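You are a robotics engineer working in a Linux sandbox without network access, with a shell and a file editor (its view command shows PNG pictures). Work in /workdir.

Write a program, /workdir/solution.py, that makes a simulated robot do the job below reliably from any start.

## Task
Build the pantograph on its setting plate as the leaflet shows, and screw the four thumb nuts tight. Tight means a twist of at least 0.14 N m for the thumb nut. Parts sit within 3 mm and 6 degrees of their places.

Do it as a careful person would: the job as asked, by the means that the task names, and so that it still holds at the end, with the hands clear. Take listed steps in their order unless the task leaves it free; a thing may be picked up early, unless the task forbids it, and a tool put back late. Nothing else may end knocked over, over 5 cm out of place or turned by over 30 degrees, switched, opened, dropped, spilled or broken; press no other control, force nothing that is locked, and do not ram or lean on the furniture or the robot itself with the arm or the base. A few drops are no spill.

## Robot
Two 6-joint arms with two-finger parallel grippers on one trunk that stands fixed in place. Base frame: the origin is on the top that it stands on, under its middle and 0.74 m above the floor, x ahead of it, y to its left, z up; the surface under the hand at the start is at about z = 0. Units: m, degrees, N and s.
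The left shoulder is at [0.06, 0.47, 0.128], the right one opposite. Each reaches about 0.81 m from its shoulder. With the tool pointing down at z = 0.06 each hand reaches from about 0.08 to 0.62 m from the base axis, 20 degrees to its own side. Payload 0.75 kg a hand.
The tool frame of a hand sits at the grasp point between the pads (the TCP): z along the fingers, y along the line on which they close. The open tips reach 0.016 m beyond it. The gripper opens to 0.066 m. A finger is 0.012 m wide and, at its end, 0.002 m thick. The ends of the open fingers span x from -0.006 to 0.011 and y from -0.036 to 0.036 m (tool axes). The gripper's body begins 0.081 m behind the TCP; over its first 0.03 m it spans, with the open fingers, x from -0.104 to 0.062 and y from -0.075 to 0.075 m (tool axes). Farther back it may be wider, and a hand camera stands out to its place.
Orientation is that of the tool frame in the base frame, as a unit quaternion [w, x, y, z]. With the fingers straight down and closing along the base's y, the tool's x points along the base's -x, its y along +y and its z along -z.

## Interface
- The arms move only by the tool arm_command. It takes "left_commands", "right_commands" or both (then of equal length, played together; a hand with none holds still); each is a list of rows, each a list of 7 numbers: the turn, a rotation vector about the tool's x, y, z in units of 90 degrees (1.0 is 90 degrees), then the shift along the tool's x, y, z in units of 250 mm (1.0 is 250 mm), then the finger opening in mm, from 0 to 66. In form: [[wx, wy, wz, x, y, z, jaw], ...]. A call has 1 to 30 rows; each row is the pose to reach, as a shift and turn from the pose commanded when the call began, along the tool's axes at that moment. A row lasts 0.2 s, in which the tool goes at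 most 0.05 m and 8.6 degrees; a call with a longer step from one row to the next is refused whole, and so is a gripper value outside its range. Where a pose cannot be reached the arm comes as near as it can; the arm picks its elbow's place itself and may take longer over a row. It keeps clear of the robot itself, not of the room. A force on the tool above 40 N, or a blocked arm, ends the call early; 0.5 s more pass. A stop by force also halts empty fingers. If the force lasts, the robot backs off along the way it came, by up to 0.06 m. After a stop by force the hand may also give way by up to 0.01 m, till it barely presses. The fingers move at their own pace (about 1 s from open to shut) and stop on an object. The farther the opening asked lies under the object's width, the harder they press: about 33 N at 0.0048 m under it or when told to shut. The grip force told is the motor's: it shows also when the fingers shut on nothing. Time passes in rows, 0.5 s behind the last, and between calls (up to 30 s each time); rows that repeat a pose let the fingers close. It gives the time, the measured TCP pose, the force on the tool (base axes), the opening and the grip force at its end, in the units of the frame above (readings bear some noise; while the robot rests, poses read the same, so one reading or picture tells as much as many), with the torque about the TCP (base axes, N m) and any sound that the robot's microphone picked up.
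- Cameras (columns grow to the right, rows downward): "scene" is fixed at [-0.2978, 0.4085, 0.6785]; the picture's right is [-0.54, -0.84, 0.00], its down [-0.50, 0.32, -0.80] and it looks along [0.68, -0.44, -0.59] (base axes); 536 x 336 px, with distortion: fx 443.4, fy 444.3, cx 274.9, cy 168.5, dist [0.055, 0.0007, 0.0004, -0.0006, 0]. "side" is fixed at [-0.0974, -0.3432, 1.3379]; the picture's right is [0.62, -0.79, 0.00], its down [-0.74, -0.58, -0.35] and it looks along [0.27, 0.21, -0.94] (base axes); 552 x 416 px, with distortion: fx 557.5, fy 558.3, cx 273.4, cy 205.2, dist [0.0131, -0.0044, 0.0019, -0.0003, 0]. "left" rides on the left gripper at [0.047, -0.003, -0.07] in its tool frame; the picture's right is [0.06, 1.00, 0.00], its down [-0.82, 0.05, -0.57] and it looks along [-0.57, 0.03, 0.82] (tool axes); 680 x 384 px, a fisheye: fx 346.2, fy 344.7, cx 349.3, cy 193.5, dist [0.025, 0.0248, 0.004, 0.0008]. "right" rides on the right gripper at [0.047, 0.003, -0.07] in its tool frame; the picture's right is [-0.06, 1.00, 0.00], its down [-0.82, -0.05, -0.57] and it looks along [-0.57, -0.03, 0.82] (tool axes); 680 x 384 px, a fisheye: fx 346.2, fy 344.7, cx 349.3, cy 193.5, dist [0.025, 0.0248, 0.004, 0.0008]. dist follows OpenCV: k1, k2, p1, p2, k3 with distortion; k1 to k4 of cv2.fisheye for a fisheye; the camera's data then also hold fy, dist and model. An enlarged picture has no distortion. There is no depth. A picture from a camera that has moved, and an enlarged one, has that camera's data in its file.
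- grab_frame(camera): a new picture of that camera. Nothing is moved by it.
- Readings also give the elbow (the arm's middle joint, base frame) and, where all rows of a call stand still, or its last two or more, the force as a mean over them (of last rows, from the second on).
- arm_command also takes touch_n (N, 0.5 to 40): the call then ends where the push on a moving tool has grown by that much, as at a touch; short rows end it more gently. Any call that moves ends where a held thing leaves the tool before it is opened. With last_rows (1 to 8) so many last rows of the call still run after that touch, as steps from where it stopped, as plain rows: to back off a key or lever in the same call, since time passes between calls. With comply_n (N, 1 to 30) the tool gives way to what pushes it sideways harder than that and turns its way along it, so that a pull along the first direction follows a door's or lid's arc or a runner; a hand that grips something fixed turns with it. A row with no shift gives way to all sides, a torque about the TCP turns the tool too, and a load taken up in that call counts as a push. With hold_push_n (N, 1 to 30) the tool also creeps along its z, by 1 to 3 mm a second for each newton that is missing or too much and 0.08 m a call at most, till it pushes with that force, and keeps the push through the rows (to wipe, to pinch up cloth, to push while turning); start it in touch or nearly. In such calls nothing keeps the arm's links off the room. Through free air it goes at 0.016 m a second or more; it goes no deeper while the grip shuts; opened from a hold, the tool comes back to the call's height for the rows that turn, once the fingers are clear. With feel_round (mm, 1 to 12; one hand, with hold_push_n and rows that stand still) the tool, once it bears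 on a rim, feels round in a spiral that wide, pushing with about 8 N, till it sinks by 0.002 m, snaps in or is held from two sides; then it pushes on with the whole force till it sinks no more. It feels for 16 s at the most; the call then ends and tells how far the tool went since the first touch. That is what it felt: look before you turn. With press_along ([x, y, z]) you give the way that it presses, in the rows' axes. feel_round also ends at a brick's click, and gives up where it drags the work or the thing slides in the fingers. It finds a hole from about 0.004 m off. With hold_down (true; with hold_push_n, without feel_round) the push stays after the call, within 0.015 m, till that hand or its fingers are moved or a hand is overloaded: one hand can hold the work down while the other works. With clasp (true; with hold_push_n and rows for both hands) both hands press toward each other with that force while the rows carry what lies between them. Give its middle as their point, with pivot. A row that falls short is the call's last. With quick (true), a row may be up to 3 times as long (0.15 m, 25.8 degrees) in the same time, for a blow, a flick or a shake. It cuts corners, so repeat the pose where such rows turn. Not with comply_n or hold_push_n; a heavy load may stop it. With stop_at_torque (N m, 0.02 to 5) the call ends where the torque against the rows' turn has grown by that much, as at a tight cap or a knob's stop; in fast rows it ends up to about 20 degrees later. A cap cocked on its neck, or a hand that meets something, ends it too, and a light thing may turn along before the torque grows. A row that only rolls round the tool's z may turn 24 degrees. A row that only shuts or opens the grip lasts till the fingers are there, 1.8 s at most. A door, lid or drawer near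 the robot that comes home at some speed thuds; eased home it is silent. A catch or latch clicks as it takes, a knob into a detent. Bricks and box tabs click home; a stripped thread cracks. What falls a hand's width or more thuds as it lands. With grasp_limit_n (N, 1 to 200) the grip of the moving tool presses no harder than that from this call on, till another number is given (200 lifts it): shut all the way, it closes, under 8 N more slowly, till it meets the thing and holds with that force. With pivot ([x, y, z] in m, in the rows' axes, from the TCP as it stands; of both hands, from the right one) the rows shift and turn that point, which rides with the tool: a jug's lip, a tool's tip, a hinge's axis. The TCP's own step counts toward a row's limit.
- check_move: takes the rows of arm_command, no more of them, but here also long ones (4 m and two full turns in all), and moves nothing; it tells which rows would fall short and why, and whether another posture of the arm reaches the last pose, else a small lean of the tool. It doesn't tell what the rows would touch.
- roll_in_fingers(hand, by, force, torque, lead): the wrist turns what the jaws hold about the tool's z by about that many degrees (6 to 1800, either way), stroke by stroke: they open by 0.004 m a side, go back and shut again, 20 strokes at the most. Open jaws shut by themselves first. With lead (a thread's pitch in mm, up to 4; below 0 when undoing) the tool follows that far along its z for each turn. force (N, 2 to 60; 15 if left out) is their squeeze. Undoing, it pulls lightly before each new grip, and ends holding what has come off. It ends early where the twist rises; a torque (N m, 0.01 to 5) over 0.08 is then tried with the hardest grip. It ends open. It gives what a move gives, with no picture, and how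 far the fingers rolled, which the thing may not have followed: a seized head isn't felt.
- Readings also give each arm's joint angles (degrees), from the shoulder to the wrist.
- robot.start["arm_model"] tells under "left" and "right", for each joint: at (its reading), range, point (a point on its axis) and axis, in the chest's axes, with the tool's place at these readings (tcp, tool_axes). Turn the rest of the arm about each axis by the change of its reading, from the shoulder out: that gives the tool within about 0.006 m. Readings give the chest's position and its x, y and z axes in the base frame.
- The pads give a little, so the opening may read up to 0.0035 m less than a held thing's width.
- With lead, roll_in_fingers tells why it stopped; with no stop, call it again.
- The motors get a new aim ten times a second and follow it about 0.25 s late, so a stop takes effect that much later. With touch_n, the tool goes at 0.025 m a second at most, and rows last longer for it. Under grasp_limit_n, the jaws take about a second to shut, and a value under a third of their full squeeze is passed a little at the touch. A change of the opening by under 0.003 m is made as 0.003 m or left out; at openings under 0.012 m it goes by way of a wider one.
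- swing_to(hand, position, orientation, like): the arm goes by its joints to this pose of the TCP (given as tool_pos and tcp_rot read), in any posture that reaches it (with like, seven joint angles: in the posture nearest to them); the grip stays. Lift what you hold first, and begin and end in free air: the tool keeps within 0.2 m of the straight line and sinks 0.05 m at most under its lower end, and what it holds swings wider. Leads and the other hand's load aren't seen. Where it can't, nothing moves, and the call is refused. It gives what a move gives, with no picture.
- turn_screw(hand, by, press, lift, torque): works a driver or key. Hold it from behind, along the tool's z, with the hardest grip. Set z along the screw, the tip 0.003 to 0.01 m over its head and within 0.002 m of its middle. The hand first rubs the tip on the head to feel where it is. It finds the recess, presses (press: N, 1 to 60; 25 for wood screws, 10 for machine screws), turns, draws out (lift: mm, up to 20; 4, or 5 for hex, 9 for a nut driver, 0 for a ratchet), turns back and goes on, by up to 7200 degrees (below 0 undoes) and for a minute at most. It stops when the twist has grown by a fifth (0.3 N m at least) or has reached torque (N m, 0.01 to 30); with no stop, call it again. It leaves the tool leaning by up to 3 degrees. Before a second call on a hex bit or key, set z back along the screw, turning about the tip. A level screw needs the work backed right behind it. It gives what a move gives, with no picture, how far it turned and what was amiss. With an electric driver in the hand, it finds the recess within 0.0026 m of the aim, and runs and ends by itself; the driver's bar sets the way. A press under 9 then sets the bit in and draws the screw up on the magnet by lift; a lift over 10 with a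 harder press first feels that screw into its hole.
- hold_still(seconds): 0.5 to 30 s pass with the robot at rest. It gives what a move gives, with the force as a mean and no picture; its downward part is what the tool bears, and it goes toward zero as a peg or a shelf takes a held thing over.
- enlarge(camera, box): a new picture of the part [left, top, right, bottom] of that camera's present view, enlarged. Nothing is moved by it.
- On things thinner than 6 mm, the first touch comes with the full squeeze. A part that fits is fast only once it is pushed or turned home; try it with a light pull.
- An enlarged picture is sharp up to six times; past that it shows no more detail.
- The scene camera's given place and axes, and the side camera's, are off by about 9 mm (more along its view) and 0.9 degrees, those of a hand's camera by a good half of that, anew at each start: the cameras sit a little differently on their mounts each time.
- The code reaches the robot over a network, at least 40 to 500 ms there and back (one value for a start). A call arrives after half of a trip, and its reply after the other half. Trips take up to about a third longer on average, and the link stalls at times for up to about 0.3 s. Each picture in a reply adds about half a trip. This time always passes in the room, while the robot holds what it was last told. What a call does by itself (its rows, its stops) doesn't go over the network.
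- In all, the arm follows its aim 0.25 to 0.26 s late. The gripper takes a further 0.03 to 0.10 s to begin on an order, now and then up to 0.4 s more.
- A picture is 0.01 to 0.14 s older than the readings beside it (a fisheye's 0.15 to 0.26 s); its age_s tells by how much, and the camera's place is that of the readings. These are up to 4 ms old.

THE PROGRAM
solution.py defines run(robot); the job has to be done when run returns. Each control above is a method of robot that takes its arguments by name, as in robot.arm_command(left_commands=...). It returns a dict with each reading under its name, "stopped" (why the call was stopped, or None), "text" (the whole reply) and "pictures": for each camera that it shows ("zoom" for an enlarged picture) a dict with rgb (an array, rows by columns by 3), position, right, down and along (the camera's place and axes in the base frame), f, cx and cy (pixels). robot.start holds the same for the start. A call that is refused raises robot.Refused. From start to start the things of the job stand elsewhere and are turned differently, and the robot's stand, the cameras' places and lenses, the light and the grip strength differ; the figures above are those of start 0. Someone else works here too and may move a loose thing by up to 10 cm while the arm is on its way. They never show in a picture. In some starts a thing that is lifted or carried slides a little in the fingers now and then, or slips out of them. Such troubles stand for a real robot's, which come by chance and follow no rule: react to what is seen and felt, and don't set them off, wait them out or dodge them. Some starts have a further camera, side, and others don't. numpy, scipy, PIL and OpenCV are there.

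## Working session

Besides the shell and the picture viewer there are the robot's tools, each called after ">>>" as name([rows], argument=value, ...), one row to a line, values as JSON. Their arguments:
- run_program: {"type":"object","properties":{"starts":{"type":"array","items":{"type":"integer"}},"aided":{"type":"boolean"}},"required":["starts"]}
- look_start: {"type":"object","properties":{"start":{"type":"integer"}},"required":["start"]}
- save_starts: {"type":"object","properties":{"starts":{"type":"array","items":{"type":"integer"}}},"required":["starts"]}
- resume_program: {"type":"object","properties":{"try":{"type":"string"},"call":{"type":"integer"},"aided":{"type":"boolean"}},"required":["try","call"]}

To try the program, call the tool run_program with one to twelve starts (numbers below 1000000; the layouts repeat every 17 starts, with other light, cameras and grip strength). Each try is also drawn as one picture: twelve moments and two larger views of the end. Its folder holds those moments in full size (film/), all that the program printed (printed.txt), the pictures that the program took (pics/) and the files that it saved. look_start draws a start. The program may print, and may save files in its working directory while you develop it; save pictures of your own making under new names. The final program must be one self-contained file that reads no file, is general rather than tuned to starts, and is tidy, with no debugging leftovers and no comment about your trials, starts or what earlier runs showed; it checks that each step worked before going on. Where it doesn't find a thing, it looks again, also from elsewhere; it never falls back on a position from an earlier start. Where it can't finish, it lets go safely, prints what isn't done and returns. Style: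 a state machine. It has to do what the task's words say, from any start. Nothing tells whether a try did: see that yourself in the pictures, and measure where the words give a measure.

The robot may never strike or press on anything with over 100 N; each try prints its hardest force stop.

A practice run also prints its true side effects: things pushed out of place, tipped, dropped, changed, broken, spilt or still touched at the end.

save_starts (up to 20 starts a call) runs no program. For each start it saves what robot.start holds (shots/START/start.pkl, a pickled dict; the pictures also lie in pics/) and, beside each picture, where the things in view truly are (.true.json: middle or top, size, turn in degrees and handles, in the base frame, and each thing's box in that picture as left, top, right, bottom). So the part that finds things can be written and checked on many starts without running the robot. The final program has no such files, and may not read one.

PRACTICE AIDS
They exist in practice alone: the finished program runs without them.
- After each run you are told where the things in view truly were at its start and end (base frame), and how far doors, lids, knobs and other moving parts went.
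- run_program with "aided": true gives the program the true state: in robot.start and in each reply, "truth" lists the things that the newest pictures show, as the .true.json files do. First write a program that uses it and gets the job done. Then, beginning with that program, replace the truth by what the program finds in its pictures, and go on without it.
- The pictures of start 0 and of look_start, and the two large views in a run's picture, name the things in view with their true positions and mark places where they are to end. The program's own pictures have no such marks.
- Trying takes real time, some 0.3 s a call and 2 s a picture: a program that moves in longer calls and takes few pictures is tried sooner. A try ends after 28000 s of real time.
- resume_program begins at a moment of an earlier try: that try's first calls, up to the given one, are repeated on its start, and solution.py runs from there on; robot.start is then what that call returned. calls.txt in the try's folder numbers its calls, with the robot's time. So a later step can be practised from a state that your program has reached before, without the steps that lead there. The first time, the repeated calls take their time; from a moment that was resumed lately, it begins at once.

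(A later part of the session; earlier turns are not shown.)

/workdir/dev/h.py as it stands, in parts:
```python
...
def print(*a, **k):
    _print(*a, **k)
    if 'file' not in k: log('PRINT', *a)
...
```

```bash
cd /workdir && cat src/s40_arm.py && cat src/s75_skills.py
```

```text
# ---------------------------------------------------------------- the arms


class Mishap(Exception):
    """A step did not go as planned."""


class NoWay(Mishap):
    """A move was not begun, for want of room or reach."""


class Chain:
    """Kinematics in degrees: heading, shoulder dip, elbow bend, forearm roll, wrist bend, roll."""

    def __init__(self, model, chest, side):
        shoulder, elbow, wrist = np.array(model["point"])[[1, 3, 5]]
        self.shoulder = shoulder + chest
        self.links = length(np.diff([shoulder, elbow, wrist, model["tcp"]], axis=0))
        self.signs = np.array([-side, 1, 1, -side, 1, -side])
        q = self.joints(pose(np.transpose(model["tool_axes"]), np.add(model["tcp"], chest)))
        self.zeros = np.delete(model["at"], 2) - self.signs * q

    def readings(self, q):
        """The same angles as the robot counts them."""
        return np.insert(self.signs * q + self.zeros, 2, 0)

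    def forward(self, q):
        q = np.moveaxis(q, -1, 0)
        upper, fore, hand = shift(x=self.links)
        return (pose(p=self.shoulder) @ turn("z", q[0]) @ turn("y", q[1]) @ upper
                @ turn("y", q[2]) @ fore @ turn("x", q[3]) @ turn("y", q[4]) @ turn("x", q[5])
                @ hand @ turn("y", 90))

    def joints(self, T, least_bend=0.0):
        """Joint angles for tool poses; a wrist that is out of reach is drawn in on its level."""
        a, b, c = self.links
        wrist = T[..., :3, 3] - c * T[..., :3, 2] - self.shoulder
        longest = a * a + b * b + 2 * a * b * np.cos(np.radians(least_bend))
        h = wrist[..., 2]
        r = np.minimum(length(wrist[..., :2]), np.sqrt(np.maximum(longest - h * h, 0)))
        bend = np.arccos(np.clip((r * r + h * h - a * a - b * b) / (2 * a * b), -1, 1))
        dip = -np.arctan2(h, r) - np.arctan2(b * np.sin(bend), a + b * np.cos(bend))
        q = [heading(wrist), np.degrees(dip), np.degrees(bend)]
        W = inverse(turn("z", q[0]) @ turn("y", q[1] + q[2])) @ T @ turn("y", -90)
        rest = [np.arctan2(W[..., 1, 0], -W[..., 2, 0]), np.arccos(np.clip(W[..., 0, 0], -1, 1)),
                np.arctan2(W[..., 0, 1], W[..., 0, 2])]
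        return np.stack(q + list(np.degrees(rest)), -1)


class Calibration:
    """Where an arm's tool and camera truly are, learnt from sightings of the plate and fingers.

    The unknowns are the joints' offsets, the camera's mount and the robot's place by the plate.
    """

    USUAL_BASE = shift(-0.34, 0, TABLE)
    DOUBT = np.r_[np.full(6, 2.5), spread(0.6, 6), spread((0.05, 0.05, 30), (200, 200, 0.5))]

    def __init__(self, chain, mount):
        self.chain, self.given_mount = chain, mount
        self.forget()

    def forget(self):
        self.x = np.zeros(18)
        self.sightings = {"plate": [], "fingers": []}

    def base(self):
        return twist(self.x[12:]) @ self.USUAL_BASE

    def mount(self):
        return self.given_mount @ twist(self.x[6:12])

    def tool(self, q):
        return self.base() @ self.chain.forward(q + self.x[:6])

    def joints(self, T, least_bend=0.0):
        return self.chain.joints(inverse(self.base()) @ T, least_bend) - self.x[:6]

    def add(self, kind, q, view, fit):
        camera = inverse(fit.T) @ view.pose
        information = adjoint(camera).T @ (fit.information + np.eye(6)) @ adjoint(camera)
        covariance = np.linalg.inv(information) + np.diag(spread(0.08, 0.2) ** 2)
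        self.sightings[kind].append((q, camera, np.linalg.cholesky(np.linalg.inv(covariance)).T))
        stacks = {kind: [np.array(column) for column in zip(*rows)]
                  for kind, rows in self.sightings.items() if rows}

        def misfit(x):
            self.x = x
            terms = [x / self.DOUBT]
            for kind, (q, camera, weight) in stacks.items():
                expected = self.tool(q) @ self.mount() if kind == "plate" else self.mount()
                terms.append((weight @ untwist(inverse(camera) @ expected)[..., None]).ravel())
            return np.concatenate(terms)

        self.x = least_squares(misfit, self.x, x_scale=self.DOUBT, loss="soft_l1", f_scale=2,
                               ftol=1e-4, max_nfev=40).x


class Arm:
    """One arm. Poses are true ones in the plate's frame; only the aim is in the robot's terms."""

    LEAST_BEND, WIDEST = 10.0, 0.0655
    RUN_UP = np.array([0.6, 2.2, 3.0, -1.6, -4.0, 1.0])  # enough to cross each joint's friction
    LIMITS = np.array([(-150, 150), (-170, -12), (11, 160), (-120, 120), (14, 121), (-170, 170)])

    def __init__(self, robot, name):
        self.robot, self.name, self.side = robot, name, 1 if name == "left" else -1
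        start = robot.start
        self.chain = Chain(start["arm_model"][name], start["chest position"], self.side)
        self.rest = self.chain.joints(hand_down((0.30, self.side * 0.50, 0.25), 0))
        self.take(start)
        self.jaw = min(self.width, self.WIDEST)
        self.picture = picture = start["pictures"][name]
        U, _, Vt = np.linalg.svd(np.array([picture[k] for k in ("right", "down", "along")]).T)
        mount = inverse(self.chain.forward(self.q)) @ pose(U @ Vt, picture["position"])
        self.calibration = Calibration(self.chain, mount)
        self.tint = 0.0
        self.sag = self.lag(self.q)[0]
        self.guess_aim()

    @property
    def tool(self):
        return self.calibration.tool(self.q)

    @property
    def shoulder(self):
        return apply(self.calibration.base(), self.chain.shoulder)

    def take(self, reply):
        w, x, y, z = reply[self.name + "_tcp_rot"]
        R = Rotation.from_quat([x, y, z, w]).as_matrix()
        self.q = self.chain.joints(pose(R, reply[self.name + "_tool_pos"]))
        self.width = reply[self.name + "_grip_width"]
        self.twist = -R[:, 2] @ reply[self.name + "_torque"]
        self.push = reply[self.name + "_contact_force"][2]

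    def strain(self, T):
        """A cost for holding tool poses that grows toward the joints' limits; inf beyond them."""
        q = self.calibration.joints(T)
        spare = np.minimum(q - self.LIMITS[:, 0], self.LIMITS[:, 1] - q) / [10, 5, 23, 50, 12, 30]
        spare = np.concatenate([spare, self.link_gap(q)[..., None] / 0.02 - 0.6], -1)
        cost = np.clip(1 - spare, 0, 1) ** 2 @ [1, 1, 4, 1, 1, 1, 1] + 0.2 * (q[..., 5] / 170) ** 2
        return np.where(spare.min(-1) < 0, np.inf, cost)

    def link_gap(self, q):
        """How far the back of the elbow is from the wall, or the arm from the camera pole."""
        q = q + self.calibration.x[:6]
        upper = pose(p=self.chain.shoulder) @ turn("z", q[..., 0]) @ turn("y", q[..., 1])
        elbow = apply(self.calibration.base() @ upper, [(0.32, -0.045, 0.088), (0.32, 0.045, 0.088)])
        line = np.linspace(self.chain.shoulder, apply(self.chain.forward(q), [0, 0, -0.2]), 30)
        return np.minimum(elbow[..., 1].min(-1) - WALL, length(line[..., :2]).min(0) - 0.06)

    def joints_for(self, T):
        """Joint angles for a tool pose, or for the nearest one that the arm can take."""
        q = self.calibration.joints(T, self.LEAST_BEND)
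        return np.clip(q, self.LIMITS[:, 0] - 2, self.LIMITS[:, 1] + 2)

    def lifted(self, T, height):
        """The tool pose T raised by the shoulder alone, so that the elbow stays as it is bent."""
        dip = np.degrees(height / length(T[:3, 3] - self.shoulder))
        return self.calibration.tool(self.joints_for(T) - [0, dip, 0, 0, 0, 0])

    def lag(self, q):
        """How far the aim must lead each joint: for its sag, and either way for its friction."""
        load = 3.5 + 10 * length(apply(self.chain.forward(q), [0, 0, -0.2])[:2] - self.chain.shoulder[:2])
        return (np.array([0.03, 0.1 - 0.146 * load, -0.42, 0, 0, 0]),
                np.array([0.08, 0.22 + 0.05 * load, 0.3, 0.15, 0.15, 0.15]))

    def guess_aim(self):
        self.aim = self.chain.forward(self.q + self.lag(self.q)[0])

    def play(self, aims, **options):
        """Send the aim through these poses, in as many rows and calls as that takes."""
        steps = [self.aim]
        for aim in aims:
            far, turned = distance(steps[-1], aim)
            count = int(max(far / 0.04, turned / 7)) + 1
            steps.extend(blend(steps[-1], aim, np.arange(1, count + 1) / count))
        for first in range(1, len(steps), 16):
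            part = np.array(steps[first:first + 16])
            x = untwist(inverse(self.aim) @ part)
            rows = np.c_[x[:, :3] / (np.pi / 2), x[:, 3:] / 0.25, np.full(len(x), self.jaw / MM)]
            self.arrive(self.robot.arm_command(**{self.name + "_commands": rows.tolist()}, **options), part[-1])

    def arrive(self, reply, aim):
        self.take(reply)
        self.aim = aim
        if reply["stopped"]:
            self.guess_aim()
            raise Mishap(f"the {self.name} arm stopped: {reply['stopped']}")

    def follow(self, path):
        """Lead the joints along a path of angles."""
        sag, band = self.lag(self.q)
        way = np.clip((self.chain.joints(self.aim) - self.q - sag) / band, -1, 1)
        aims = []
        for before, q in zip([self.q, *path], path):
            way = np.clip(way + (q - before) / 0.3, -1, 1)
            sag, band = self.lag(q)
            aims.append(self.chain.forward(q + sag + way * band))
        self.play(aims + aims[-1:])
        if np.abs(self.chain.joints(self.aim)[:3] - self.q[:3] - sag[:3]).max() > 1.8:
            self.guess_aim()

    def joint_path(self, start, end):
        far = distance(self.chain.forward(start), self.chain.forward(end))[0]
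        count = int(max(far / 0.03, np.abs(end - start).max() / 5.5)) + 1
        return start + (end - start) * np.arange(1, count + 1)[:, None] / count

    def swing(self, T):
        self.follow(self.joint_path(self.q, self.joints_for(T)))

    def slide(self, T, step=0.015):
        """Go straight to a nearby pose."""
        count = int(distance(self.tool, T)[0] / step) + 1
        poses = blend(self.tool, T, np.arange(1, count + 1) / count)
        self.follow(self.joints_for(poses))

    def aim_joints(self, q):
        """Aim the joints at these very angles, which rows of tool poses would only come near."""
        aim = self.chain.forward(q)
        x, y, z, w = Rotation.from_matrix(aim[:3, :3]).as_quat()
        try:
            reply = self.robot.swing_to(hand=self.name, position=aim[:3, 3].tolist(), orientation=[w, x, y, z],
                                        like=self.chain.readings(q).tolist())
        except self.robot.Refused:
            return self.play([aim])
        self.arrive(reply, aim)

    def settle(self, T, tolerance, least=1):
        """Land on a nearby pose, each joint from the same side every time, till the tool is there.

        Going to and fro more than once also shows how far the joints sag there, apart from friction.
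        """
        goal, leads = self.joints_for(T), []
        sag, band = self.lag(goal)
        aim = goal + sag + np.sign(self.RUN_UP) * band
        for landing in range(1, 6):
            for angles in (aim - self.RUN_UP, aim):
                self.aim_joints(angles)
                leads.append(angles - self.q)
            if landing > 1:
                self.sag = np.mean(leads[2:], 0)
            if landing >= least and length((T - self.tool)[:2, 3]) < tolerance:
                break
            aim = aim + 0.6 * (goal - self.q)
            tolerance *= 1.2

    def sink(self, T, up=UP):
        """Come straight down to T, or till the tool bears on something; gives how far short that is."""
        def height():
            return (self.tool - T)[:3, 3] @ up

        def joints_at(level):
            return self.joints_for(pose(p=level * up) @ T)

        level, most = height(), max(self.push, 4) + 12
        lead = np.where([0, 1, 1, 0, 1, 0], self.chain.joints(self.aim), self.q) - joints_at(level)
        while height() > 0.7 * MM and height() - level < 4.5 * MM and self.push < most:
            level -= np.clip(height(), 1.5 * MM, 3.5 * MM)
            self.aim_joints(joints_at(level) + lead)
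        if self.push >= most:
            self.aim_joints(joints_at(height()) + lead)
        return height()

    def feel_round(self, radius):
        """Push lightly down and feel round in a spiral, till what the hand holds sinks in."""
        here, lower = self.chain.forward(self.joints_for(raised(self.tool, np.array([0, -5 * MM]))))
        down = unit((lower - here)[:3, 3]) @ self.aim[:3, :3]
        rows = [[0, 0, 0, 0, 0, 0, self.jaw / MM]] * 3
        self.take(self.robot.arm_command(**{self.name + "_commands": rows}, hold_push_n=6,
                                         feel_round=radius / MM, press_along=down.tolist()))
        self.aim_joints(self.q + self.lag(self.q)[0])

    def holds(self, kind):
        return -4.5 * MM < self.width - kind.width < 2.5 * MM

    def set_jaw(self, opening, force=200):
        self.jaw = opening
        self.play([self.aim] * 2, grasp_limit_n=force)

    def roll(self, degrees, step, torque):
        """Roll the wrist on; gives whether the torque against it grew by so much, which ends the roll."""
        angles = np.arange(step, degrees + step / 2, step)
        rows = [[0, 0, angle / 90, 0, 0, 0, self.jaw / MM] for angle in angles.tolist()]
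        reply = self.robot.arm_command(**{self.name + "_commands": rows}, stop_at_torque=torque)
        met = "torque" in (reply["stopped"] or "")
        self.arrive({**reply, "stopped": None} if met else reply, self.aim @ turn("z", angles[-1]))
        return met

    def look(self, points=None):
        """A picture from the hand, enlarged to show these points if any are given."""
        camera = self.tool @ self.calibration.mount()
        if points is None:
            picture = self.robot.grab_frame(camera=self.name)["pictures"][self.name]
        else:
            lens = View(self.picture, camera)
            uv = lens.project(points)
            low, high = uv.min(0), uv.max(0)
            half = np.clip((high - low).max() / 2, 57, lens.size[1] / 2)
            middle = np.clip((low + high) / 2, half, lens.size - half)
            box = [int(value) for value in np.r_[middle - half, middle + half]]
            picture = self.robot.enlarge(camera=self.name, box=box)["pictures"]["zoom"]
        view = View(picture, camera)
        view.q, view.opening, view.tint = self.q, self.width, self.tint
        return self.update(view)

    def sees(self, tools, points):
        """Which points the camera would show past the open fingers from these tool poses."""
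        lens = View(self.picture, self.calibration.mount())
        for side in (-1, 1):
            lens.hide(finger_outline(self.WIDEST, side), 0.04)
        return lens.shows(lens.project(apply(inverse(tools), points)), 15)

    def update(self, view):
        """Give a picture its pose and the mask of the fingers by the present calibration."""
        tool = self.calibration.tool(view.q)
        view.pose = tool @ self.calibration.mount()
        view.hidden[:] = 0
        margin = 0.006 if self.calibration.sightings["fingers"] else 0.06
        for side in (-1, 1):
            view.hide(apply(tool, finger_outline(view.opening, side)), margin)
        return view
# ---------------------------------------------------------------- looking and handling

def ball(middle, radius):
    return middle + radius * np.vstack([np.eye(3), -np.eye(3)])


def way_out(tool):
    """The steepest way up in the plane of the pads."""
    return unit(UP - tool[:3, 1] * tool[2, 1])


def backed_off(tool, far):
    return pose(p=far * way_out(tool)) @ tool


def park(arm, scene):
    if np.abs(arm.rest - arm.q).max() > 5:
        arm.jaw = arm.WIDEST
        travel(arm, arm.calibration.tool(arm.rest), scene.obstacles())


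def look_from(arm, scene, points, far, earlier=()):
    """Bring the camera to see these points, if it can from another side than earlier pictures."""
    tools, cost = viewpoints(arm, points, far, scene.obstacles())
    sight = (tools @ arm.calibration.mount())[:, :3, 3] - points.mean(0)
    for view in earlier:
        cost += np.maximum(35 - angle_between(sight, view.pose[:3, 3] - points.mean(0)), 0) / 8
    arm.jaw = arm.WIDEST
    for index in np.argsort(cost)[:6]:
        try:
            return travel(arm, tools[index], scene.obstacles())
        except NoWay:
            continue
    raise NoWay(f"the {arm.name} camera cannot get a view")


def picture_of(arm, part):
    """A wide picture of a bar, or an enlarged one of a small part."""
    return arm.look(None if part.kind.is_bar else ball(part.middle, part.kind.radius + 0.008))


def refit(views, part, scene, frame, *spreads):
    """Fit a part that can only have moved a little, in the axes of a frame, from its known pose.

    A further spread is tried only where the one before gives a poor fit.
    """
    shape, others, best = part.kind.shape, scene.occluders(part), []
    for sigmas in spreads:
        prior, poses = (part.T, inverse(part.T) @ frame, sigmas), scatter(part.T, frame, sigmas, 1500)
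        fits = [fit_shape(views, shape, part.T, (10, 8, 6, 4, 3, 3), others, prior)]
        for scales in ((8, 6, 4, 3, 3), (3, 4, 3, 3)):
            T = best_pose(views[0], shape, poses, scales[0], others)
            fits.append(fit_shape(views, shape, T, scales, others, prior))
        best = [max(best + fits, key=lambda fit: fit.merit)]
        if best[0].support > 0.62:
            break
    return best[0]


def sight_plate(view, scene, unsure=None):
    """Follow the plate, with what is built on it: it may have slid, and the arm may be a little off."""
    T, built = scene.plate, [part for part in scene.parts if part.job and part is not unsure]
    work = Assembly([(PLATE, np.eye(4), -0.5 * MM)]
                    + [(part.kind.shape, inverse(T) @ part.T, -0.1 * MM) for part in built])
    others = [(part.kind.shape, part.T, 0.3 * MM) for part in scene.parts if part not in built]
    if scene.plate_lost:
        for size, mrad in ((40, 30), (12, 16), (4, 8)):
            T = best_pose(view, work, scatter(T, T, spread((0, 0, size / 4), (size, size, 0)), 4000), mrad)
    T = shift(*T[:2, 3]) @ turn("z", heading(T[:3, 0]))
    fit = fit_shape([view], work, T, (16, 12, 8, 6, 4, 4, 4), others,
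                    (T, np.eye(4), spread((0.15, 0.15, 0.6), (2.5, 2.5, 0.6))))
    if fit.support < 0.45:
        scene.plate_lost = True
        raise Mishap("the plate is not where it was")
    scene.move_plate(fit.T)


# ---------------------------------------------------------------- turning nuts

STROKE_ANGLE = 308
TIGHT = 0.27  # N m as read: well over the 0.14 that is asked, since the wrist's friction is in it


def turning_pose(arm, nut):
    """Tool pose at the start of a stroke; it leans a little where that keeps the elbow bent."""
    point = np.r_[nut.middle[:2], (NUT_SEAT + nut.T[2, 3]) / 2 + 10.5 * MM]
    leans = np.arange(0, 12, 0.25)
    tools = (hand_down(point, heading(point - arm.shoulder), -leans)
             @ shift(z=-11 * MM) @ turn("z", -STROKE_ANGLE / 2))
    bends = np.maximum(arm.calibration.joints(tools)[:, 2], 1)
    return tools[((leans / 4) ** 2 + (28 / bends) ** 3).argmin()]


def tip_height(tool):
    return apply(tool, [0, 0, 0.016])[2]


def grips_well(arm, nut, clear=3 * MM):
    """Whether the pads have the nut's rim, with their tips clear of the bar under it."""
    return arm.holds(NUT) and NUT_SEAT + clear < tip_height(arm.tool) < nut.T[2, 3] + 7.5 * MM


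class Stance:
    """An arm that stands over a nut and moves only its shoulder and its roll, and so stays centred."""

    def __init__(self, arm):
        self.arm, self.q = arm, arm.q + arm.sag

    def aim(self, dip=0.0, roll=None):
        roll = self.arm.q[5] if roll is None else roll
        self.arm.aim_joints(np.r_[self.q[0], self.q[1] + dip, self.q[2:5], roll])

    def bear_down(self, roll=None):
        """Weigh lightly on the gripped nut, so that its post stays in the pocket."""
        self.aim(self.arm.lag(self.q)[1][1] + 0.3, roll)

    def turn_back(self, height):
        """Roll the open hand back. Near full stretch its height wanders, so it goes over the top."""
        arm = self.arm
        if arm.q[2] > 38 and abs(tip_height(arm.tool) - height) < 1.3 * MM:
            return self.aim(0, self.q[5])
        self.aim(-2.2)
        self.aim(-2.2, self.q[5])
        dip = arm.q[1] + arm.sag[1] + arm.lag(self.q)[1][1] - self.q[1]
        while (over := tip_height(arm.tool) - height) > 1 * MM and dip < 2.5:
            dip += np.degrees(max(0.6 * over, 1.5 * MM) / length(arm.tool[:3, 3] - arm.shoulder))
            self.aim(dip, self.q[5])
        self.q[1] = arm.q[1] + arm.sag[1]
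        self.aim()

    def draw_tight(self, nut):
        """Turn the gripped nut in small steps; gives whether it came tight before it began to slip."""
        arm = self.arm
        place, roll = arm.tool[:2, 3], arm.q[5]
        while roll < STROKE_ANGLE / 2 and length(arm.tool[:2, 3] - place) < 2.5 * MM:
            roll += np.clip((TIGHT - arm.twist) / 0.02, 2.5, 12)
            self.bear_down(roll)
            if not grips_well(arm, nut, 2.2 * MM):
                break
            if arm.twist > TIGHT:
                return True
        return False
```

```bash
cd /workdir && cat src/s90_main.py; cat build.sh; cat dev/h.py | head -120
```

```text
# ---------------------------------------------------------------- the state machine

class Builder:
    """Builds the pantograph. Each state is a method that returns the next state."""

    PATIENCE = 120  # states that one step of the leaflet may take
    GRACE = 50  # further states for putting a held part down and clearing the hands

    def __init__(self, robot):
        self.robot = robot
        self.arms = [Arm(robot, name) for name in ("left", "right")]
        self.scene, self.jobs = Scene(), leaflet_jobs()
        self.arm, self.job, self.part, self.leg = self.arms[0], None, None, None
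        self.grip = None  # the tool's pose in the frame of the part that it holds
        self.stance = None
        self.first_stops = list(FIRST_STOPS)
        self.patience, self.giving_up = self.PATIENCE, False

    def run(self, state):
        while state and self.patience > -self.GRACE:
            self.patience -= 1
            if self.patience < 0 and not self.giving_up:
                self.giving_up, state = True, self.recover
            state = self.step(state)
        left = [job.name for job in self.jobs if not job.done]
        print("Not done: " + ", ".join(left) if left else "The pantograph is built and its nuts are tight.")

    def step(self, state):
        try:
            return state()
        except Exception as mishap:  # whatever it was, the hand has to be made safe
            print(f"{state.__name__}: {mishap}")
            return self.recover

    def use(self, arm):
        """Go on with this arm, once the other one is out of the way."""
        if arm is not self.arm:
            park(self.arm, self.scene)
            self.arm = arm
        return arm

    def arm_to_see(self, points, far):
        costs = [viewpoints(arm, points, far, self.scene.obstacles())[1].min(initial=np.inf)
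                 + (arm is not self.arm) for arm in self.arms]
        return self.arms[np.argmin(costs)] if np.isfinite(min(costs)) else None

    def find_plate(self):
        """Calibrate each arm on the plate, and see where the leaflet stands."""
        first_stop, views = self.first_stops.pop(0), []
        for arm in self.arms:
            arm.follow(arm.joint_path(arm.q, arm.rest))
        for arm in self.arms[::-1]:
            tour = calibrate(arm, first_stop)
            arm.tint = board_tint(tour[0])
            views += tour[:4]
            if arm is not self.arm:
                park(arm, self.scene)
        self.scene.fixtures += [(robot_shape(), self.arm.calibration.base()),
                                (leaflet_slab(), find_leaflet(views) @ turn("y", 27))]
        return self.survey

    def survey(self):
        self.sweep(BARS, RACK, 0.15)
        self.sweep((POST, NUT), TRAY, 0.3)
        return self.choose

    def lacking(self, kinds):
        return [kind for kind in kinds if sum(part.kind is kind for part in self.scene.parts)
                < sum(job.kind is kind for job in self.jobs)]

    def sweep(self, kinds, focus, reach):
        """Look over the table, outward from a place, till no part of these kinds is missing."""
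        x, y = (a.ravel() for a in np.meshgrid(np.arange(-0.36, 0.22, 0.03), np.arange(-0.57, 0.58, 0.03)))
        cells = np.stack([x, y, ground(np.stack([x, y], -1))], -1)
        cells = cells[(length(cells - focus) < reach) & (gaps(cells, self.scene.fixtures[1:], floor=-1) > 0.01)]
        cells, views = cells[np.argsort(length(cells - focus))], []
        while len(cells) and self.lacking(kinds):
            patch, cells = cells[length(cells - cells[0]) < 0.14], cells[1:]
            arm = self.arm_to_see(patch, 0.27)
            try:
                look_from(self.use(arm or self.arm), self.scene, patch, 0.27)
            except NoWay:
                continue
            views.append(self.arm.look())
            if not self.job:
                sight_setting(self.arm, views[-1], self.scene.occluders()[1:])
            if kinds[0].is_bar:
                self.scene.take_in_bars(views[-3:])
            else:
                self.scene.take_in(views[-1])
            cells = cells[~self.scene.in_view(views[-1], cells)]

    def choose(self):
        """Take up the first step that is not done, with the handiest part for it."""
        job = next((job for job in self.jobs if not job.done), None)
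        if job and job is not self.job:
            self.job, self.part = job, None
            self.patience, self.giving_up = self.PATIENCE, False
        if not job or self.giving_up:
            return self.retire
        if self.scene.plate_lost:
            return self.find_plate_again
        if job.part:
            return self.verify
        if not self.scene.loose(job.kind):
            return self.search
        self.part = min(self.scene.loose(job.kind), key=self.effort)
        return self.inspect

    @property
    def place(self):
        return self.scene.plate @ self.job.seat

    def effort(self, part):
        obstacles = self.scene.obstacles(part)
        costs = pick_costs(self.arms, part, obstacles).min(0)
        direct = (costs + grasp_costs(self.arms, part.kind, self.place, obstacles, part.kind.likes).min(0)).min()
        return (min(direct, 5 + costs.min(), 12) + length(part.middle - self.place[:3, 3])
                + 3 * part.failures - 6 * (part is self.part))

    def find_plate_again(self):
        """Look for the plate from farther off, with the other arm."""
        points = apply(self.scene.plate, PLATE.hull())
        look_from(self.use(self.arms[self.arm is self.arms[0]]), self.scene, points, 0.3)
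        sight_plate(self.arm.look(), self.scene)
        return self.choose

    def search(self):
        """Look for a missing part, from where it was last seen out over the whole table."""
        home = RACK if self.job.kind.is_bar else TRAY
        self.sweep((self.job.kind,), self.part.middle if self.part else home, 1.0)
        if not self.scene.loose(self.job.kind):
            self.scene.phantoms = []
            self.patience -= 20
            raise Mishap(f"no {self.job.kind.name} to be seen")
        return self.choose

    def inspect(self):
        """Find the chosen part's pose from two sides and plan its way."""
        part, scene, views = self.part, self.scene, []
        fars = (0.24, 0.22) if part.kind.is_bar else (0.19, 0.15)
        arm = self.use(self.arm_to_see(part.points, fars[0]) or self.arm)
        for far in fars:
            look_from(arm, scene, part.points, far, views)
            if not views and not part.kind.is_bar:
                scene.take_in(arm.look())
                if part not in scene.parts:
                    return self.search
            views.append(arm.look(None if part.kind.is_bar else ball(part.middle, 0.035)))
        if part.kind.is_bar:
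            fit = fit_bar(views, part.kind, part.T, scene.occluders(part))
        else:
            fit = locate(views, part.kind, part.middle, scene.occluders(part))
        if fit.support < 0.55:
            scene.parts.remove(part)
            scene.phantoms.append(part.middle)
            return self.search
        part.T = at_rest(part.kind, fit.T)
        if self.job.takes(inverse(scene.plate) @ part.T):
            return self.accept
        self.leg = plan(self.arms, part, self.place, scene.obstacles(part))
        return self.pick

    def pick(self):
        """Look at the part once more from close by, then grip it and lift it."""
        part, leg = self.part, self.leg
        arm, kind = self.use(leg.arm), part.kind
        arm.jaw = kind.opening
        part.bad_holds.append(part.T @ leg.like @ leg.grasp)
        travel(arm, backed_off(part.bad_holds[-1], 0.04), self.scene.obstacles())
        fit = refit([picture_of(arm, part)], part, self.scene, pose(p=part.middle),
                    spread((0.3, 0.3, 0.5 if kind.is_bar else 3), (2, 2, 0.2)), spread(4, (2, 2, 0.7)))
        if fit.support < 0.5:
            raise Mishap(f"the {kind.name} is no longer where it was")
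        part.T = fit.T
        tool = part.T @ leg.like @ leg.grasp
        arm.settle(backed_off(tool, 0.011), 1.2 * MM)
        if arm.sink(tool, way_out(tool)) > 3 * MM:
            raise Mishap(f"the fingers do not get down beside the {kind.name}")
        arm.set_jaw(0)
        if not arm.holds(kind):
            raise Mishap(f"the fingers did not close on the {kind.name}")
        self.grip = inverse(part.T @ leg.like) @ arm.tool
        self.grip = leg.grasp @ twist(untwist(inverse(leg.grasp) @ self.grip) * (0, 1, 0, 1, 0, 1))
        arm.slide(backed_off(arm.tool, 0.03))
        return self.carry

    def goal(self):
        """The tool pose that brings the held part to the end of its leg."""
        kind = self.part.kind
        tools = (self.place if self.leg.final else self.leg.goal) @ kind.likes @ self.grip
        cost = placing_cost(self.arm, tools, kind, self.scene.obstacles(self.part), (2.5 if self.leg.final else 9) * MM)
        if not np.isfinite(cost.min()):
            raise Mishap(f"the {kind.name} cannot be put there as it is held")
        return tools[(cost + length(self.arm.calibration.joints(tools) - self.arm.q) / 300).argmin()]

    def sight_grip(self):
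        """See how the part sits in the fingers now; gives whether it was found there."""
        arm, part = self.arm, self.part
        part.T = arm.tool @ inverse(self.grip)
        if not arm.holds(part.kind):
            raise Mishap(f"the {part.kind.name} is no longer in the fingers")
        sigmas = spread((0.3, 2, 0.3), (2, 0.3, 1)) if part.kind.is_bar else spread((0.7, 6, 0.7), (2, 0.3, 2))
        fit = refit([picture_of(arm, part)], part, self.scene, arm.tool @ shift(z=0.011),
                    sigmas, sigmas * (1, 3, 1, 3, 1, 3))
        if fit.support > 0.55:
            part.T, self.grip = fit.T, inverse(fit.T) @ arm.tool
        return fit.support > 0.55

    def carry(self):
        depth = self.job.depth if self.leg.final else 0
        load = apply(inverse(self.grip), self.part.kind.points)
        travel(self.arm, raised(self.goal(), depth + 0.025), self.scene.obstacles(self.part), load)
        self.part.bad_holds = []
        return self.seat if self.leg.final else self.set_down

    def set_down(self):
        """Lay the held part on free ground, to be taken up anew."""
        self.sight_grip()
        self.arm.settle(raised(self.goal(), 8 * MM), 3 * MM)
        self.arm.sink(raised(self.goal(), -1 * MM))
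        self.let_go()
        return self.choose

    def let_go(self):
        arm, part = self.arm, self.part
        part.T, self.grip = arm.tool @ inverse(self.grip), None
        arm.guess_aim()
        arm.set_jaw(part.kind.opening)
        arm.slide(backed_off(arm.tool, 0.04))

    def seat(self):
        """Lower the held part into its place; where it doesn't go in, try again a little aside."""
        arm, job = self.arm, self.job
        for x, y in ((0, 0), (0, 0), (1.5, 0), (-1.5, 0), (0, 1.5), (0, -1.5)):
            if not self.sight_grip():
                raise Mishap(f"the {job.name} does not sit in the fingers as it should")
            sight_plate(arm.look(), self.scene)
            goal = shift(x * MM, y * MM) @ self.goal()
            arm.settle(raised(goal, job.depth + 4 * MM), 0.5 * MM)
            if arm.sink(goal) > 2 * MM and job.kind is NUT:
                arm.feel_round(4 * MM)
            if self.went_in(goal):
                self.let_go()
                return self.verify
            arm.slide(raised(arm.tool, (goal - arm.tool)[2, 3] + job.depth + 0.02))
        raise Mishap(f"the {job.name} does not go into its place")

    def went_in(self, goal):
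        """Whether the held part is down in its place.

        A nut has the benefit of the doubt: lifted from its stud, it could pull the post up with it.
        """
        job, off = self.job, (self.arm.tool - goal)[:3, 3]
        self.sight_grip()
        height = (self.part.T - self.place)[2, 3]
        if job.kind is NUT:
            return min(height, off[2]) < 3 * MM and length(off[:2]) < 7 * MM
        return height < max(job.depth - 2.5 * MM, 0.7 * job.depth)

    def verify(self):
        """Look from two sides at the part that was let go in its place."""
        part, job, scene, views, eyes = self.part, self.job, self.scene, [], []
        part.T = scene.plate @ job.nearest_seat(inverse(scene.plate) @ part.T)
        job.part, part.job = part, job.name
        for _ in range(2):
            look_from(self.arm, scene, part.points, 0.22 if part.kind.is_bar else 0.15, views)
            views.append(self.arm.look())
            sight_plate(views[-1], scene, part)
            eyes.append(inverse(scene.plate) @ views[-1].pose)
        views[0].pose = scene.plate @ eyes[0]
        fit = refit(views, part, scene, part.T, spread(3, 2))
        part.T = fit.T
        seen = fit.support > (0.45 if job.kind is NUT else 0.55)  # glare can hide much of a nut's rim
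        if seen and job.takes(inverse(scene.plate) @ part.T):
            return self.accept
        job.doubted = job.screwed > 0 and not job.doubted  # a nut that was turned gets a second look
        if not job.doubted:
            job.reopen()
        raise Mishap(f"the {job.name} does not sit in its place")

    def accept(self):
        """Count the part as placed. A nut is done when it is tight and has come down as far as it should."""
        job, part = self.job, self.part
        job.part, part.job, job.doubted = part, job.name, False
        sunk = (self.place - part.T)[2, 3]
        if job.kind is NUT and abs(sunk - job.screwed) > 2 * MM:
            job.screwed, job.tight = np.clip(sunk, 0, THREAD), False
        job.done = job.kind is not NUT or job.tight
        return self.choose if job.done else self.reach_nut

    def sight_nut(self):
        """See where the nut is on its stud; gives the tool pose from which to turn it."""
        part = self.part
        part.T = shift(*part.T[:2, 3], NUT_SEAT + THREAD - self.job.screwed)
        fit = refit([picture_of(self.arm, part)], part, self.scene, part.T,
                    spread((1, 1, 0.1), (1.5, 1.5, 0.3)), spread((1, 1, 0.1), 3))
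        if fit.support < 0.5:
            raise Mishap("the nut is not seen on its stud")
        part.T[:2, 3] = fit.T[:2, 3]
        return turning_pose(self.arm, part)

    def reach_nut(self):
        """Bring the open fingers of the nearer arm down round the nut."""
        part = self.part
        arm = self.use(min(self.arms, key=lambda arm: max(length((part.middle - arm.shoulder)[:2]), 0.55)
                           + MM * (arm is not self.arm)))
        arm.jaw = NUT.opening
        travel(arm, arm.lifted(turning_pose(arm, part), 0.03), self.scene.obstacles())
        tool = self.sight_nut()
        arm.settle(raised(tool, 0.016), 0.6 * MM, 2)
        arm.sink(tool)
        self.stance = Stance(arm)
        self.stance.aim()
        return self.turn_nut

    def turn_nut(self):
        """One stroke: a long one while the thread is surely free, after that a careful one."""
        arm, job, nut, stance = self.arm, self.job, self.part, self.stance
        free = 0 if job.met else (THREAD - job.screwed) / PITCH * 360 - 40
        arm.set_jaw(0, 20 if free > 20 else 200)
        stance.bear_down()
        angle = arm.q[5]
        if grips_well(arm, nut) and free > 20:
            job.met = arm.roll(min(free, STROKE_ANGLE), 14, 0.1)
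        elif grips_well(arm, nut):
            job.met, job.tight = False, stance.draw_tight(nut)
        job.screwed = THREAD if job.tight else min(job.screwed + PITCH * (arm.q[5] - angle) / 360, THREAD)
        stance.aim()
        arm.set_jaw(NUT.opening)
        return self.leave_nut if job.tight else self.turn_back

    def turn_back(self):
        """Make ready for the next stroke, and see that the hand still stands true round the nut."""
        self.part.T[2, 3] = NUT_SEAT + THREAD - self.job.screwed
        self.stance.turn_back(tip_height(turning_pose(self.arm, self.part)))
        centred = length((self.arm.tool - self.sight_nut())[:2, 3]) < 1.8 * MM
        return self.turn_nut if centred else self.leave_nut

    def leave_nut(self):
        self.arm.slide(raised(self.arm.tool, 0.035))
        return self.verify if self.job.tight else self.reach_nut

    def recover(self):
        """After a mishap, get the hand clear and what it holds safely down."""
        arm, part, held = self.arm, self.part, self.grip is not None
        if len(self.scene.fixtures) == 1:
            return self.find_plate if self.first_stops else None
        if part:
            part.failures += 1
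            self.patience -= part.failures // 2
        if held:
            part.T = arm.tool @ inverse(self.grip)
            if arm.width > 4 * MM:
                return self.put_away if len(part.bad_places) < 8 else self.lower
            self.grip = None
            self.scene.parts.remove(part)
        arm.set_jaw(max(arm.jaw, part.kind.opening if part else 0))
        if arm.tool[2, 3] < 0.1:
            arm.slide(backed_off(arm.tool, 0.04))
        return self.search if held else self.choose

    def put_away(self):
        """Choose free ground for a part that cannot be brought to its goal as it is held."""
        arm, part, obstacles = self.arm, self.part, self.scene.obstacles(self.part)
        part.bad_places.append(self.leg.goal[:3, 3])
        arm.slide(raised(arm.tool, np.clip(0.12 - arm.tool[2, 3], 0, 0.03)))
        places = np.reshape(resting_places(part, obstacles), (-1, 4, 4))
        tools = places[:, None] @ part.kind.likes @ self.grip
        costs = placing_cost(arm, tools, part.kind, obstacles, 7 * MM).min(-1)
        costs += 2 * length(places[:, :3, 3] - part.middle) - places[:, 2, 2]
        if not np.isfinite(costs).any():
            return self.lower
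        self.leg.goal, self.leg.final = places[costs.argmin()], False
        return self.carry

    def lower(self):
        """Set the held part down on whatever lies under it."""
        arm = self.arm
        arm.settle(arm.tool, 3 * MM)
        arm.sink(raised(arm.tool, TABLE - tip_height(arm.tool)))
        self.let_go()
        return self.choose

    def retire(self):
        """Take the hand that worked last well clear."""
        park(self.arm, self.scene)


def run(robot):
    builder = Builder(robot)
    builder.run(builder.find_plate)
#!/bin/bash
# usage: build.sh [dev_main ...]   (no argument: the final program)
cd /workdir
{ cat src/s00_header.py; for p in $(ls src/s[1-8]*.py); do printf '\n\n'; cat $p; done
  if [ $# = 0 ]; then printf '\n\n'; cat src/s90_*.py; else for m in "$@"; do printf '\n\n'; cat $m; done; fi; } > solution.py
python3 -m py_compile solution.py
# ---- development harness: logging, overlays, state snapshots for resume_program
import pickle, time, glob, io, os, json
np.set_printoptions(precision=2, suppress=True, linewidth=200)
class DEV:
    t = 0.0; calls = 0; n = 0; stop = None; state = ''; last = None; fine = True; pics = True; cpu = time.process_time()
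LOG = open('log.txt', 'w')
def log(*a): print('[%5.0f #%d]' % (DEV.t, DEV.calls), *a, flush=True, file=LOG)
_print = print
def print(*a, **k):
    _print(*a, **k)
    if 'file' not in k: log('PRINT', *a)
class Proxy:
    def __init__(s, real): s.real = real; s.start = real.start; s.Refused = real.Refused
    def __getattr__(s, n):
        def f(**k):
            try: r = getattr(s.real, n)(**k)
            except s.Refused as e: log('REFUSED', n, str(e)[:150]); raise
            for l in r.get('text', '').split('\n'):
                if 'sound' in l or 'heard' in l or 'microphone' in l: log('SOUND', l[:150])
            if r.get('truth'): DEV.truth = r['truth']
            DEV.calls += 1; DEV.t = r.get('time_s', DEV.t); DEV.last = r; return r
        return f
def _names():
    return {id(v): k for k, v in globals().items() if isinstance(v, (type, Kind, Shape))}
def snapshot(b, state):
    names = _names()
    class P(pickle.Pickler):
        def persistent_id(s, o):
            if isinstance(o, Proxy): return 'robot'
            if isinstance(o, type) and o.__name__ in globals() and globals()[o.__name__] is o and o.__module__ == Arm.__module__: return o.__name__
            if isinstance(o, (Kind, Shape)): return names.get(id(o))
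    with open('state_%04d_%s.pkl' % (DEV.calls, state), 'wb') as f:
        pickle.dump((DEV.t, DEV.calls, state, [a.q for a in b.arms]), f); P(f).dump(b)
def restore(robot):
    t = robot.start['time_s']; qs = [Arm.__new__(Arm) for _ in 'lr']; best = None
    for a, n in zip(qs, ('left', 'right')): a.name = n
    for f in glob.glob('/workdir/runs/*/state_*.pkl') + glob.glob('/workdir/runs/*/*/state_*.pkl'):
        h = pickle.load(open(f, 'rb'))
        if (f.endswith(DEV.file) if hasattr(DEV, 'file') else abs(h[0] - t) < 1.5):
            class U(pickle.Unpickler):
                def persistent_load(s, p): return robot if p == 'robot' else globals()[p]
            fh = open(f, 'rb'); pickle.load(fh); b = U(fh).load(); e = 0
            for a in b.arms: q = a.q; a.take(robot.start); e += np.abs(a.q - q).max()
            key = (round(e / 2), round(abs(h[0] - t), 1), -os.path.getmtime(f))
            if best is None or key < best[0]: best = (key, b, h, f)
    DEV.t, DEV.calls = best[2][:2]
    if hasattr(DEV, 'file'):
        DEV.calls = DEV.call
        for a in best[1].arms: a.guess_aim(); a.jaw = min(a.width, a.WIDEST)
    for a in best[1].arms:
        a.__dict__.setdefault('sag', a.lag(a.q)[0]); a.__dict__.setdefault('rest', a.chain.joints(hand_down((0.30, a.side * 0.50, 0.25), 0)))
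        if not hasattr(a.chain, 'zeros'): a.chain.signs = np.array([-a.side, 1, 1, -a.side, 1, -a.side]); a.chain.zeros = np.array([0, 78.79, 11.21, .035, .035, -.047])
    for old, new in zip(best[1].jobs, leaflet_jobs()): old.__dict__ = {**new.__dict__, **old.__dict__, **({} if old.part else dict(seat=new.seat, depth=new.depth))}
    best[1].scene.__dict__ = {**Scene().__dict__, **best[1].scene.__dict__}
    for p in best[1].scene.parts: p.__dict__ = {**Part(p.kind, p.T).__dict__, **p.__dict__}
    best[1].robot = robot; best[1].__dict__.setdefault('patience', 70); best[1].__dict__.setdefault('giving_up', False)
    for j in best[1].jobs: j.done = j.done or (j.part is not None and j.kind is not NUT)
    log('restored', best[3], "key", best[0][:2])
    return best[1], best[2][2]
def overlay(views, shape, T, others, tag):
    if not DEV.pics: return
    ims = []
    for v in views:
        im = (255 * (v.rgb[:, :, ::-1] / 255.) ** .7).astype(np.uint8).copy()
        rows = visible_edges(v.pose[:3, 3], shape, T, others); uv, _ = project_edges(v, T, rows)
        for p, ok in zip(uv, v.shows(uv)):
            if ok: cv2.circle(im, tuple(int(round(a * 16)) for a in p), 12 if v.fisheye else 22, (0, 255, 0), -1, cv2.LINE_AA, 4)
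        ims.append(cv2.resize(im, None, fx=480 / im.shape[0], fy=480 / im.shape[0], interpolation=cv2.INTER_AREA))
    cv2.imwrite('o%04d_%s_%s.jpg' % (DEV.calls, DEV.state, tag), np.hstack(ims))
def show(T): return '%s %s' % (T[:3, 3] * 1e3, np.degrees(rotvec(T[:3, :3])))
def keep(views, **k):
    if DEV.pics: pickle.dump(dict(views=[{**v.__dict__, 'blurred': {}, 'hidden': np.packbits(v.hidden), 'rgb': cv2.imencode('.png', v.rgb)[1]} for v in views], **k), open('v%04d_%s.pkl' % (DEV.calls, DEV.state), 'wb'))
def parts_of(scene): return [(p.kind.name, p.T, p.job) for p in scene.parts]
_refit, _locate, _nudge, _plan, _step, _fit_bar = refit, locate, Arm.aim_joints, plan, Builder.step, fit_bar
def refit(views, part, scene, frame, sigmas, *a, **k):
    f = _refit(views, part, scene, frame, sigmas, *a, **k); d = untwist(inverse(frame) @ f.T @ inverse(part.T) @ frame)
    log('  refit', part.kind.name, 'sup %.2f n %d' % (f.support, f.count), 'moved', d[3:] * 1e3, np.degrees(d[:3]))
    keep(views, kind=part.kind.name, T=part.T, frame=frame, sigmas=sigmas, parts=parts_of(scene), fit=f.T)
    overlay(views, part.kind.shape, f.T, scene.occluders(part), 'refit'); return f
def locate(views, kind, point, others):
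    f = _locate(views, kind, point, others)
    log('  locate', kind.name, 'sup %.2f n %d' % (f.support, f.count), 'at', apply(f.T, kind.middle) * 1e3, 'tilt %.1f gap %.1f' % (angle_between(f.T[:3, 2], UP), hovering(kind, f.T) * 1e3))
    keep(views, kind=kind.name, point=point, parts=parts_of(DEV.b.scene), fit=f.T)
    overlay(views, kind.shape, f.T, others, 'locate'); return f
def nudge(arm, T, *a, **k):
    _nudge(arm, T, *a, **k); DEV.trace.append('%.1f,%.1f,%.1f' % tuple((arm.tool[:3, 3] - DEV.goal[:3, 3]) * 1e3))
DEV.trace = []; DEV.goal = np.eye(4)
def traced(f):
    def g(arm, T, *a, **k):
        DEV.goal = T; DEV.trace = []; r = f(arm, T, *a, **k)
        log('  ' + f.__name__, ' '.join(DEV.trace[1::2] if f.__name__ == 'settle' else DEV.trace), 'j2 %.0f' % arm.q[2], 'rot', np.degrees(rotvec(arm.tool[:3, :3] @ T[:3, :3].T)), 'F', DEV.last[arm.name + '_contact_force']); return r
    return g
Arm.aim_joints = nudge; Arm.sink = traced(Arm.sink); Arm.settle = traced(Arm.settle)
_sight_plate = sight_plate
def sight_plate(view, scene, *a):
    _sight_plate(view, scene, *a); T = scene.plate; p = DEV.b.job.seat[:3, 3]
    log('  plate at seat', (apply(T, p) - p) * 1e3, np.degrees(rotvec(T[:3, :3])))
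    overlay([view], PLATE, T, scene.occluders()[1:], 'plate')
def plan(arms, part, job, obstacles):
    l = _plan(arms, part, job, obstacles); t = part.T @ l.like @ l.grasp
    log('  plan', DEV.b.job.name, l.arm.name, 'part', show(part.T), 'lean %.0f' % angle_between(t[:3, 2], -UP), 'FINAL' if l.final else 'to ' + show(l.goal)); return l
def step(b, state):
    DEV.state = state.__name__; DEV.b = b
    if DEV.calls and DEV.state != 'test': snapshot(b, DEV.state)
    if DEV.stop and DEV.stop(b, DEV.state): log('dev stop'); return None
    log(DEV.state, b.job.name if b.job else '', b.arm.name, 'w %.1f' % (b.arm.width * 1e3)); r = _step(b, state)
    if DEV.state in ('survey', 'search'):
        for p in b.scene.parts: log('    ', p.kind.name, p.middle * 1e3, 'tilt %.0f' % angle_between(p.T[:3, 2], UP), p.job or '')
    return r
Builder.step = step
def run(robot):
    robot = Proxy(robot)
    if robot.start['time_s'] > 0: b, state = restore(robot)
    else: b, state = Builder(robot), 'find_plate'
    b.run(getattr(b, getattr(DEV, 'first', state)))
    log('end; cpu %.0f' % (time.process_time() - DEV.cpu))
def fit_bar(views, kind, T, others, *a):
    f = _fit_bar(views, kind, T, others, *a)
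    if DEV.state == 'inspect':
        log('  fit_bar', kind.name, 'sup %.2f n %d' % (f.support, f.count), show(T), '->', show(f.T)); overlay(views, kind.shape, f.T, others, 'bar')
```

```bash
cd /workdir && sed -n 245,290p runs/053_start12981/calls.txt | tr '\n' ';'; python3 - <<'E'
import cv2,numpy as np
d='/workdir/runs/053_start12981/pics/'
names=['247_right','248_zoom','251_zoom','256_zoom','267_right','268_zoom','272_zoom','274_zoom']
ims=[]
for n in names:
    im=cv2.imread(d+n+'.png'); im=cv2.resize(im,(int(im.shape[1]*300/im.shape[0]),300))
    cv2.putText(im,n,(5,18),0,.6,(0,255,255),2); ims.append(im)
cv2.imwrite('/workdir/stop46.png',np.vstack([np.hstack(ims[:4]),np.hstack(ims[4:])]))
E
```

```text
245 365.4 s arm_command;246 366.9 s arm_command;247 370.8 s arm_command;248 374.7 s arm_command;249 378.5 s arm_command;250 378.7 s enlarge;251 379.8 s swing_to;252 380.7 s swing_to;253 381.5 s swing_to;254 382.4 s swing_to;255 383.2 s swing_to;256 384.1 s swing_to;257 384.9 s swing_to;258 385.7 s swing_to;259 386.6 s swing_to;260 387.8 s arm_command;261 389.2 s arm_command;262 391.7 s arm_command;263 391.9 s grab_frame;264 392.9 s enlarge;265 397.0 s arm_command;266 397.1 s enlarge;267 402.3 s arm_command;268 405.3 s arm_command;269 405.5 s enlarge;270 406.6 s swing_to;271 407.6 s swing_to;272 408.5 s swing_to;273 409.4 s swing_to;274 410.2 s swing_to;275 411.1 s swing_to;276 411.9 s swing_to;277 413.3 s arm_command;278 414.8 s arm_command;279 418.7 s arm_command;280 422.6 s arm_command;281 425.8 s arm_command;282 425.9 s enlarge;283 426.3 s grab_frame;284 427.4 s swing_to;285 428.3 s swing_to;286 429.2 s swing_to;287 430.1 s swing_to;288 431.0 s swing_to;289 431.9 s swing_to;290 432.7 s swing_to;
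```

View /workdir/stop46.png

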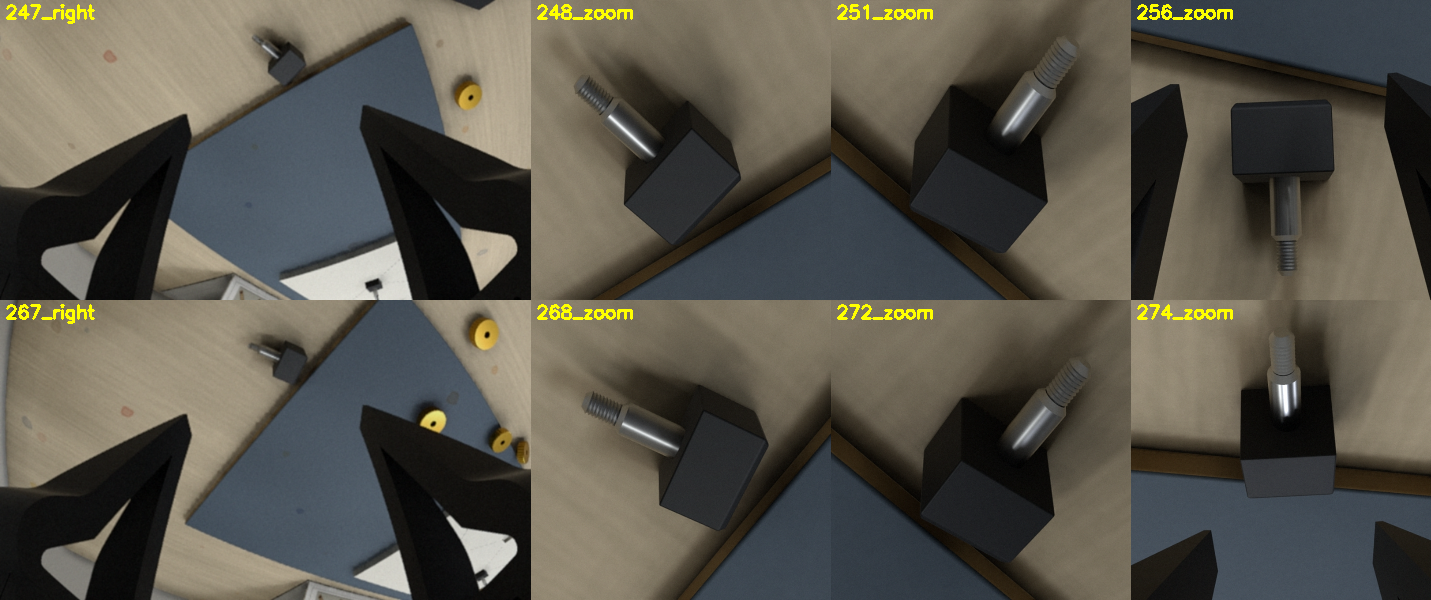

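```bash
cd /workdir && cat > solution.py <<'E'
def run(robot):
    print(robot.start["text"][:1200])
    for c in ("scene", "side", "right"):
        robot.grab_frame(camera=c)
E
```

```text
(no output)
```

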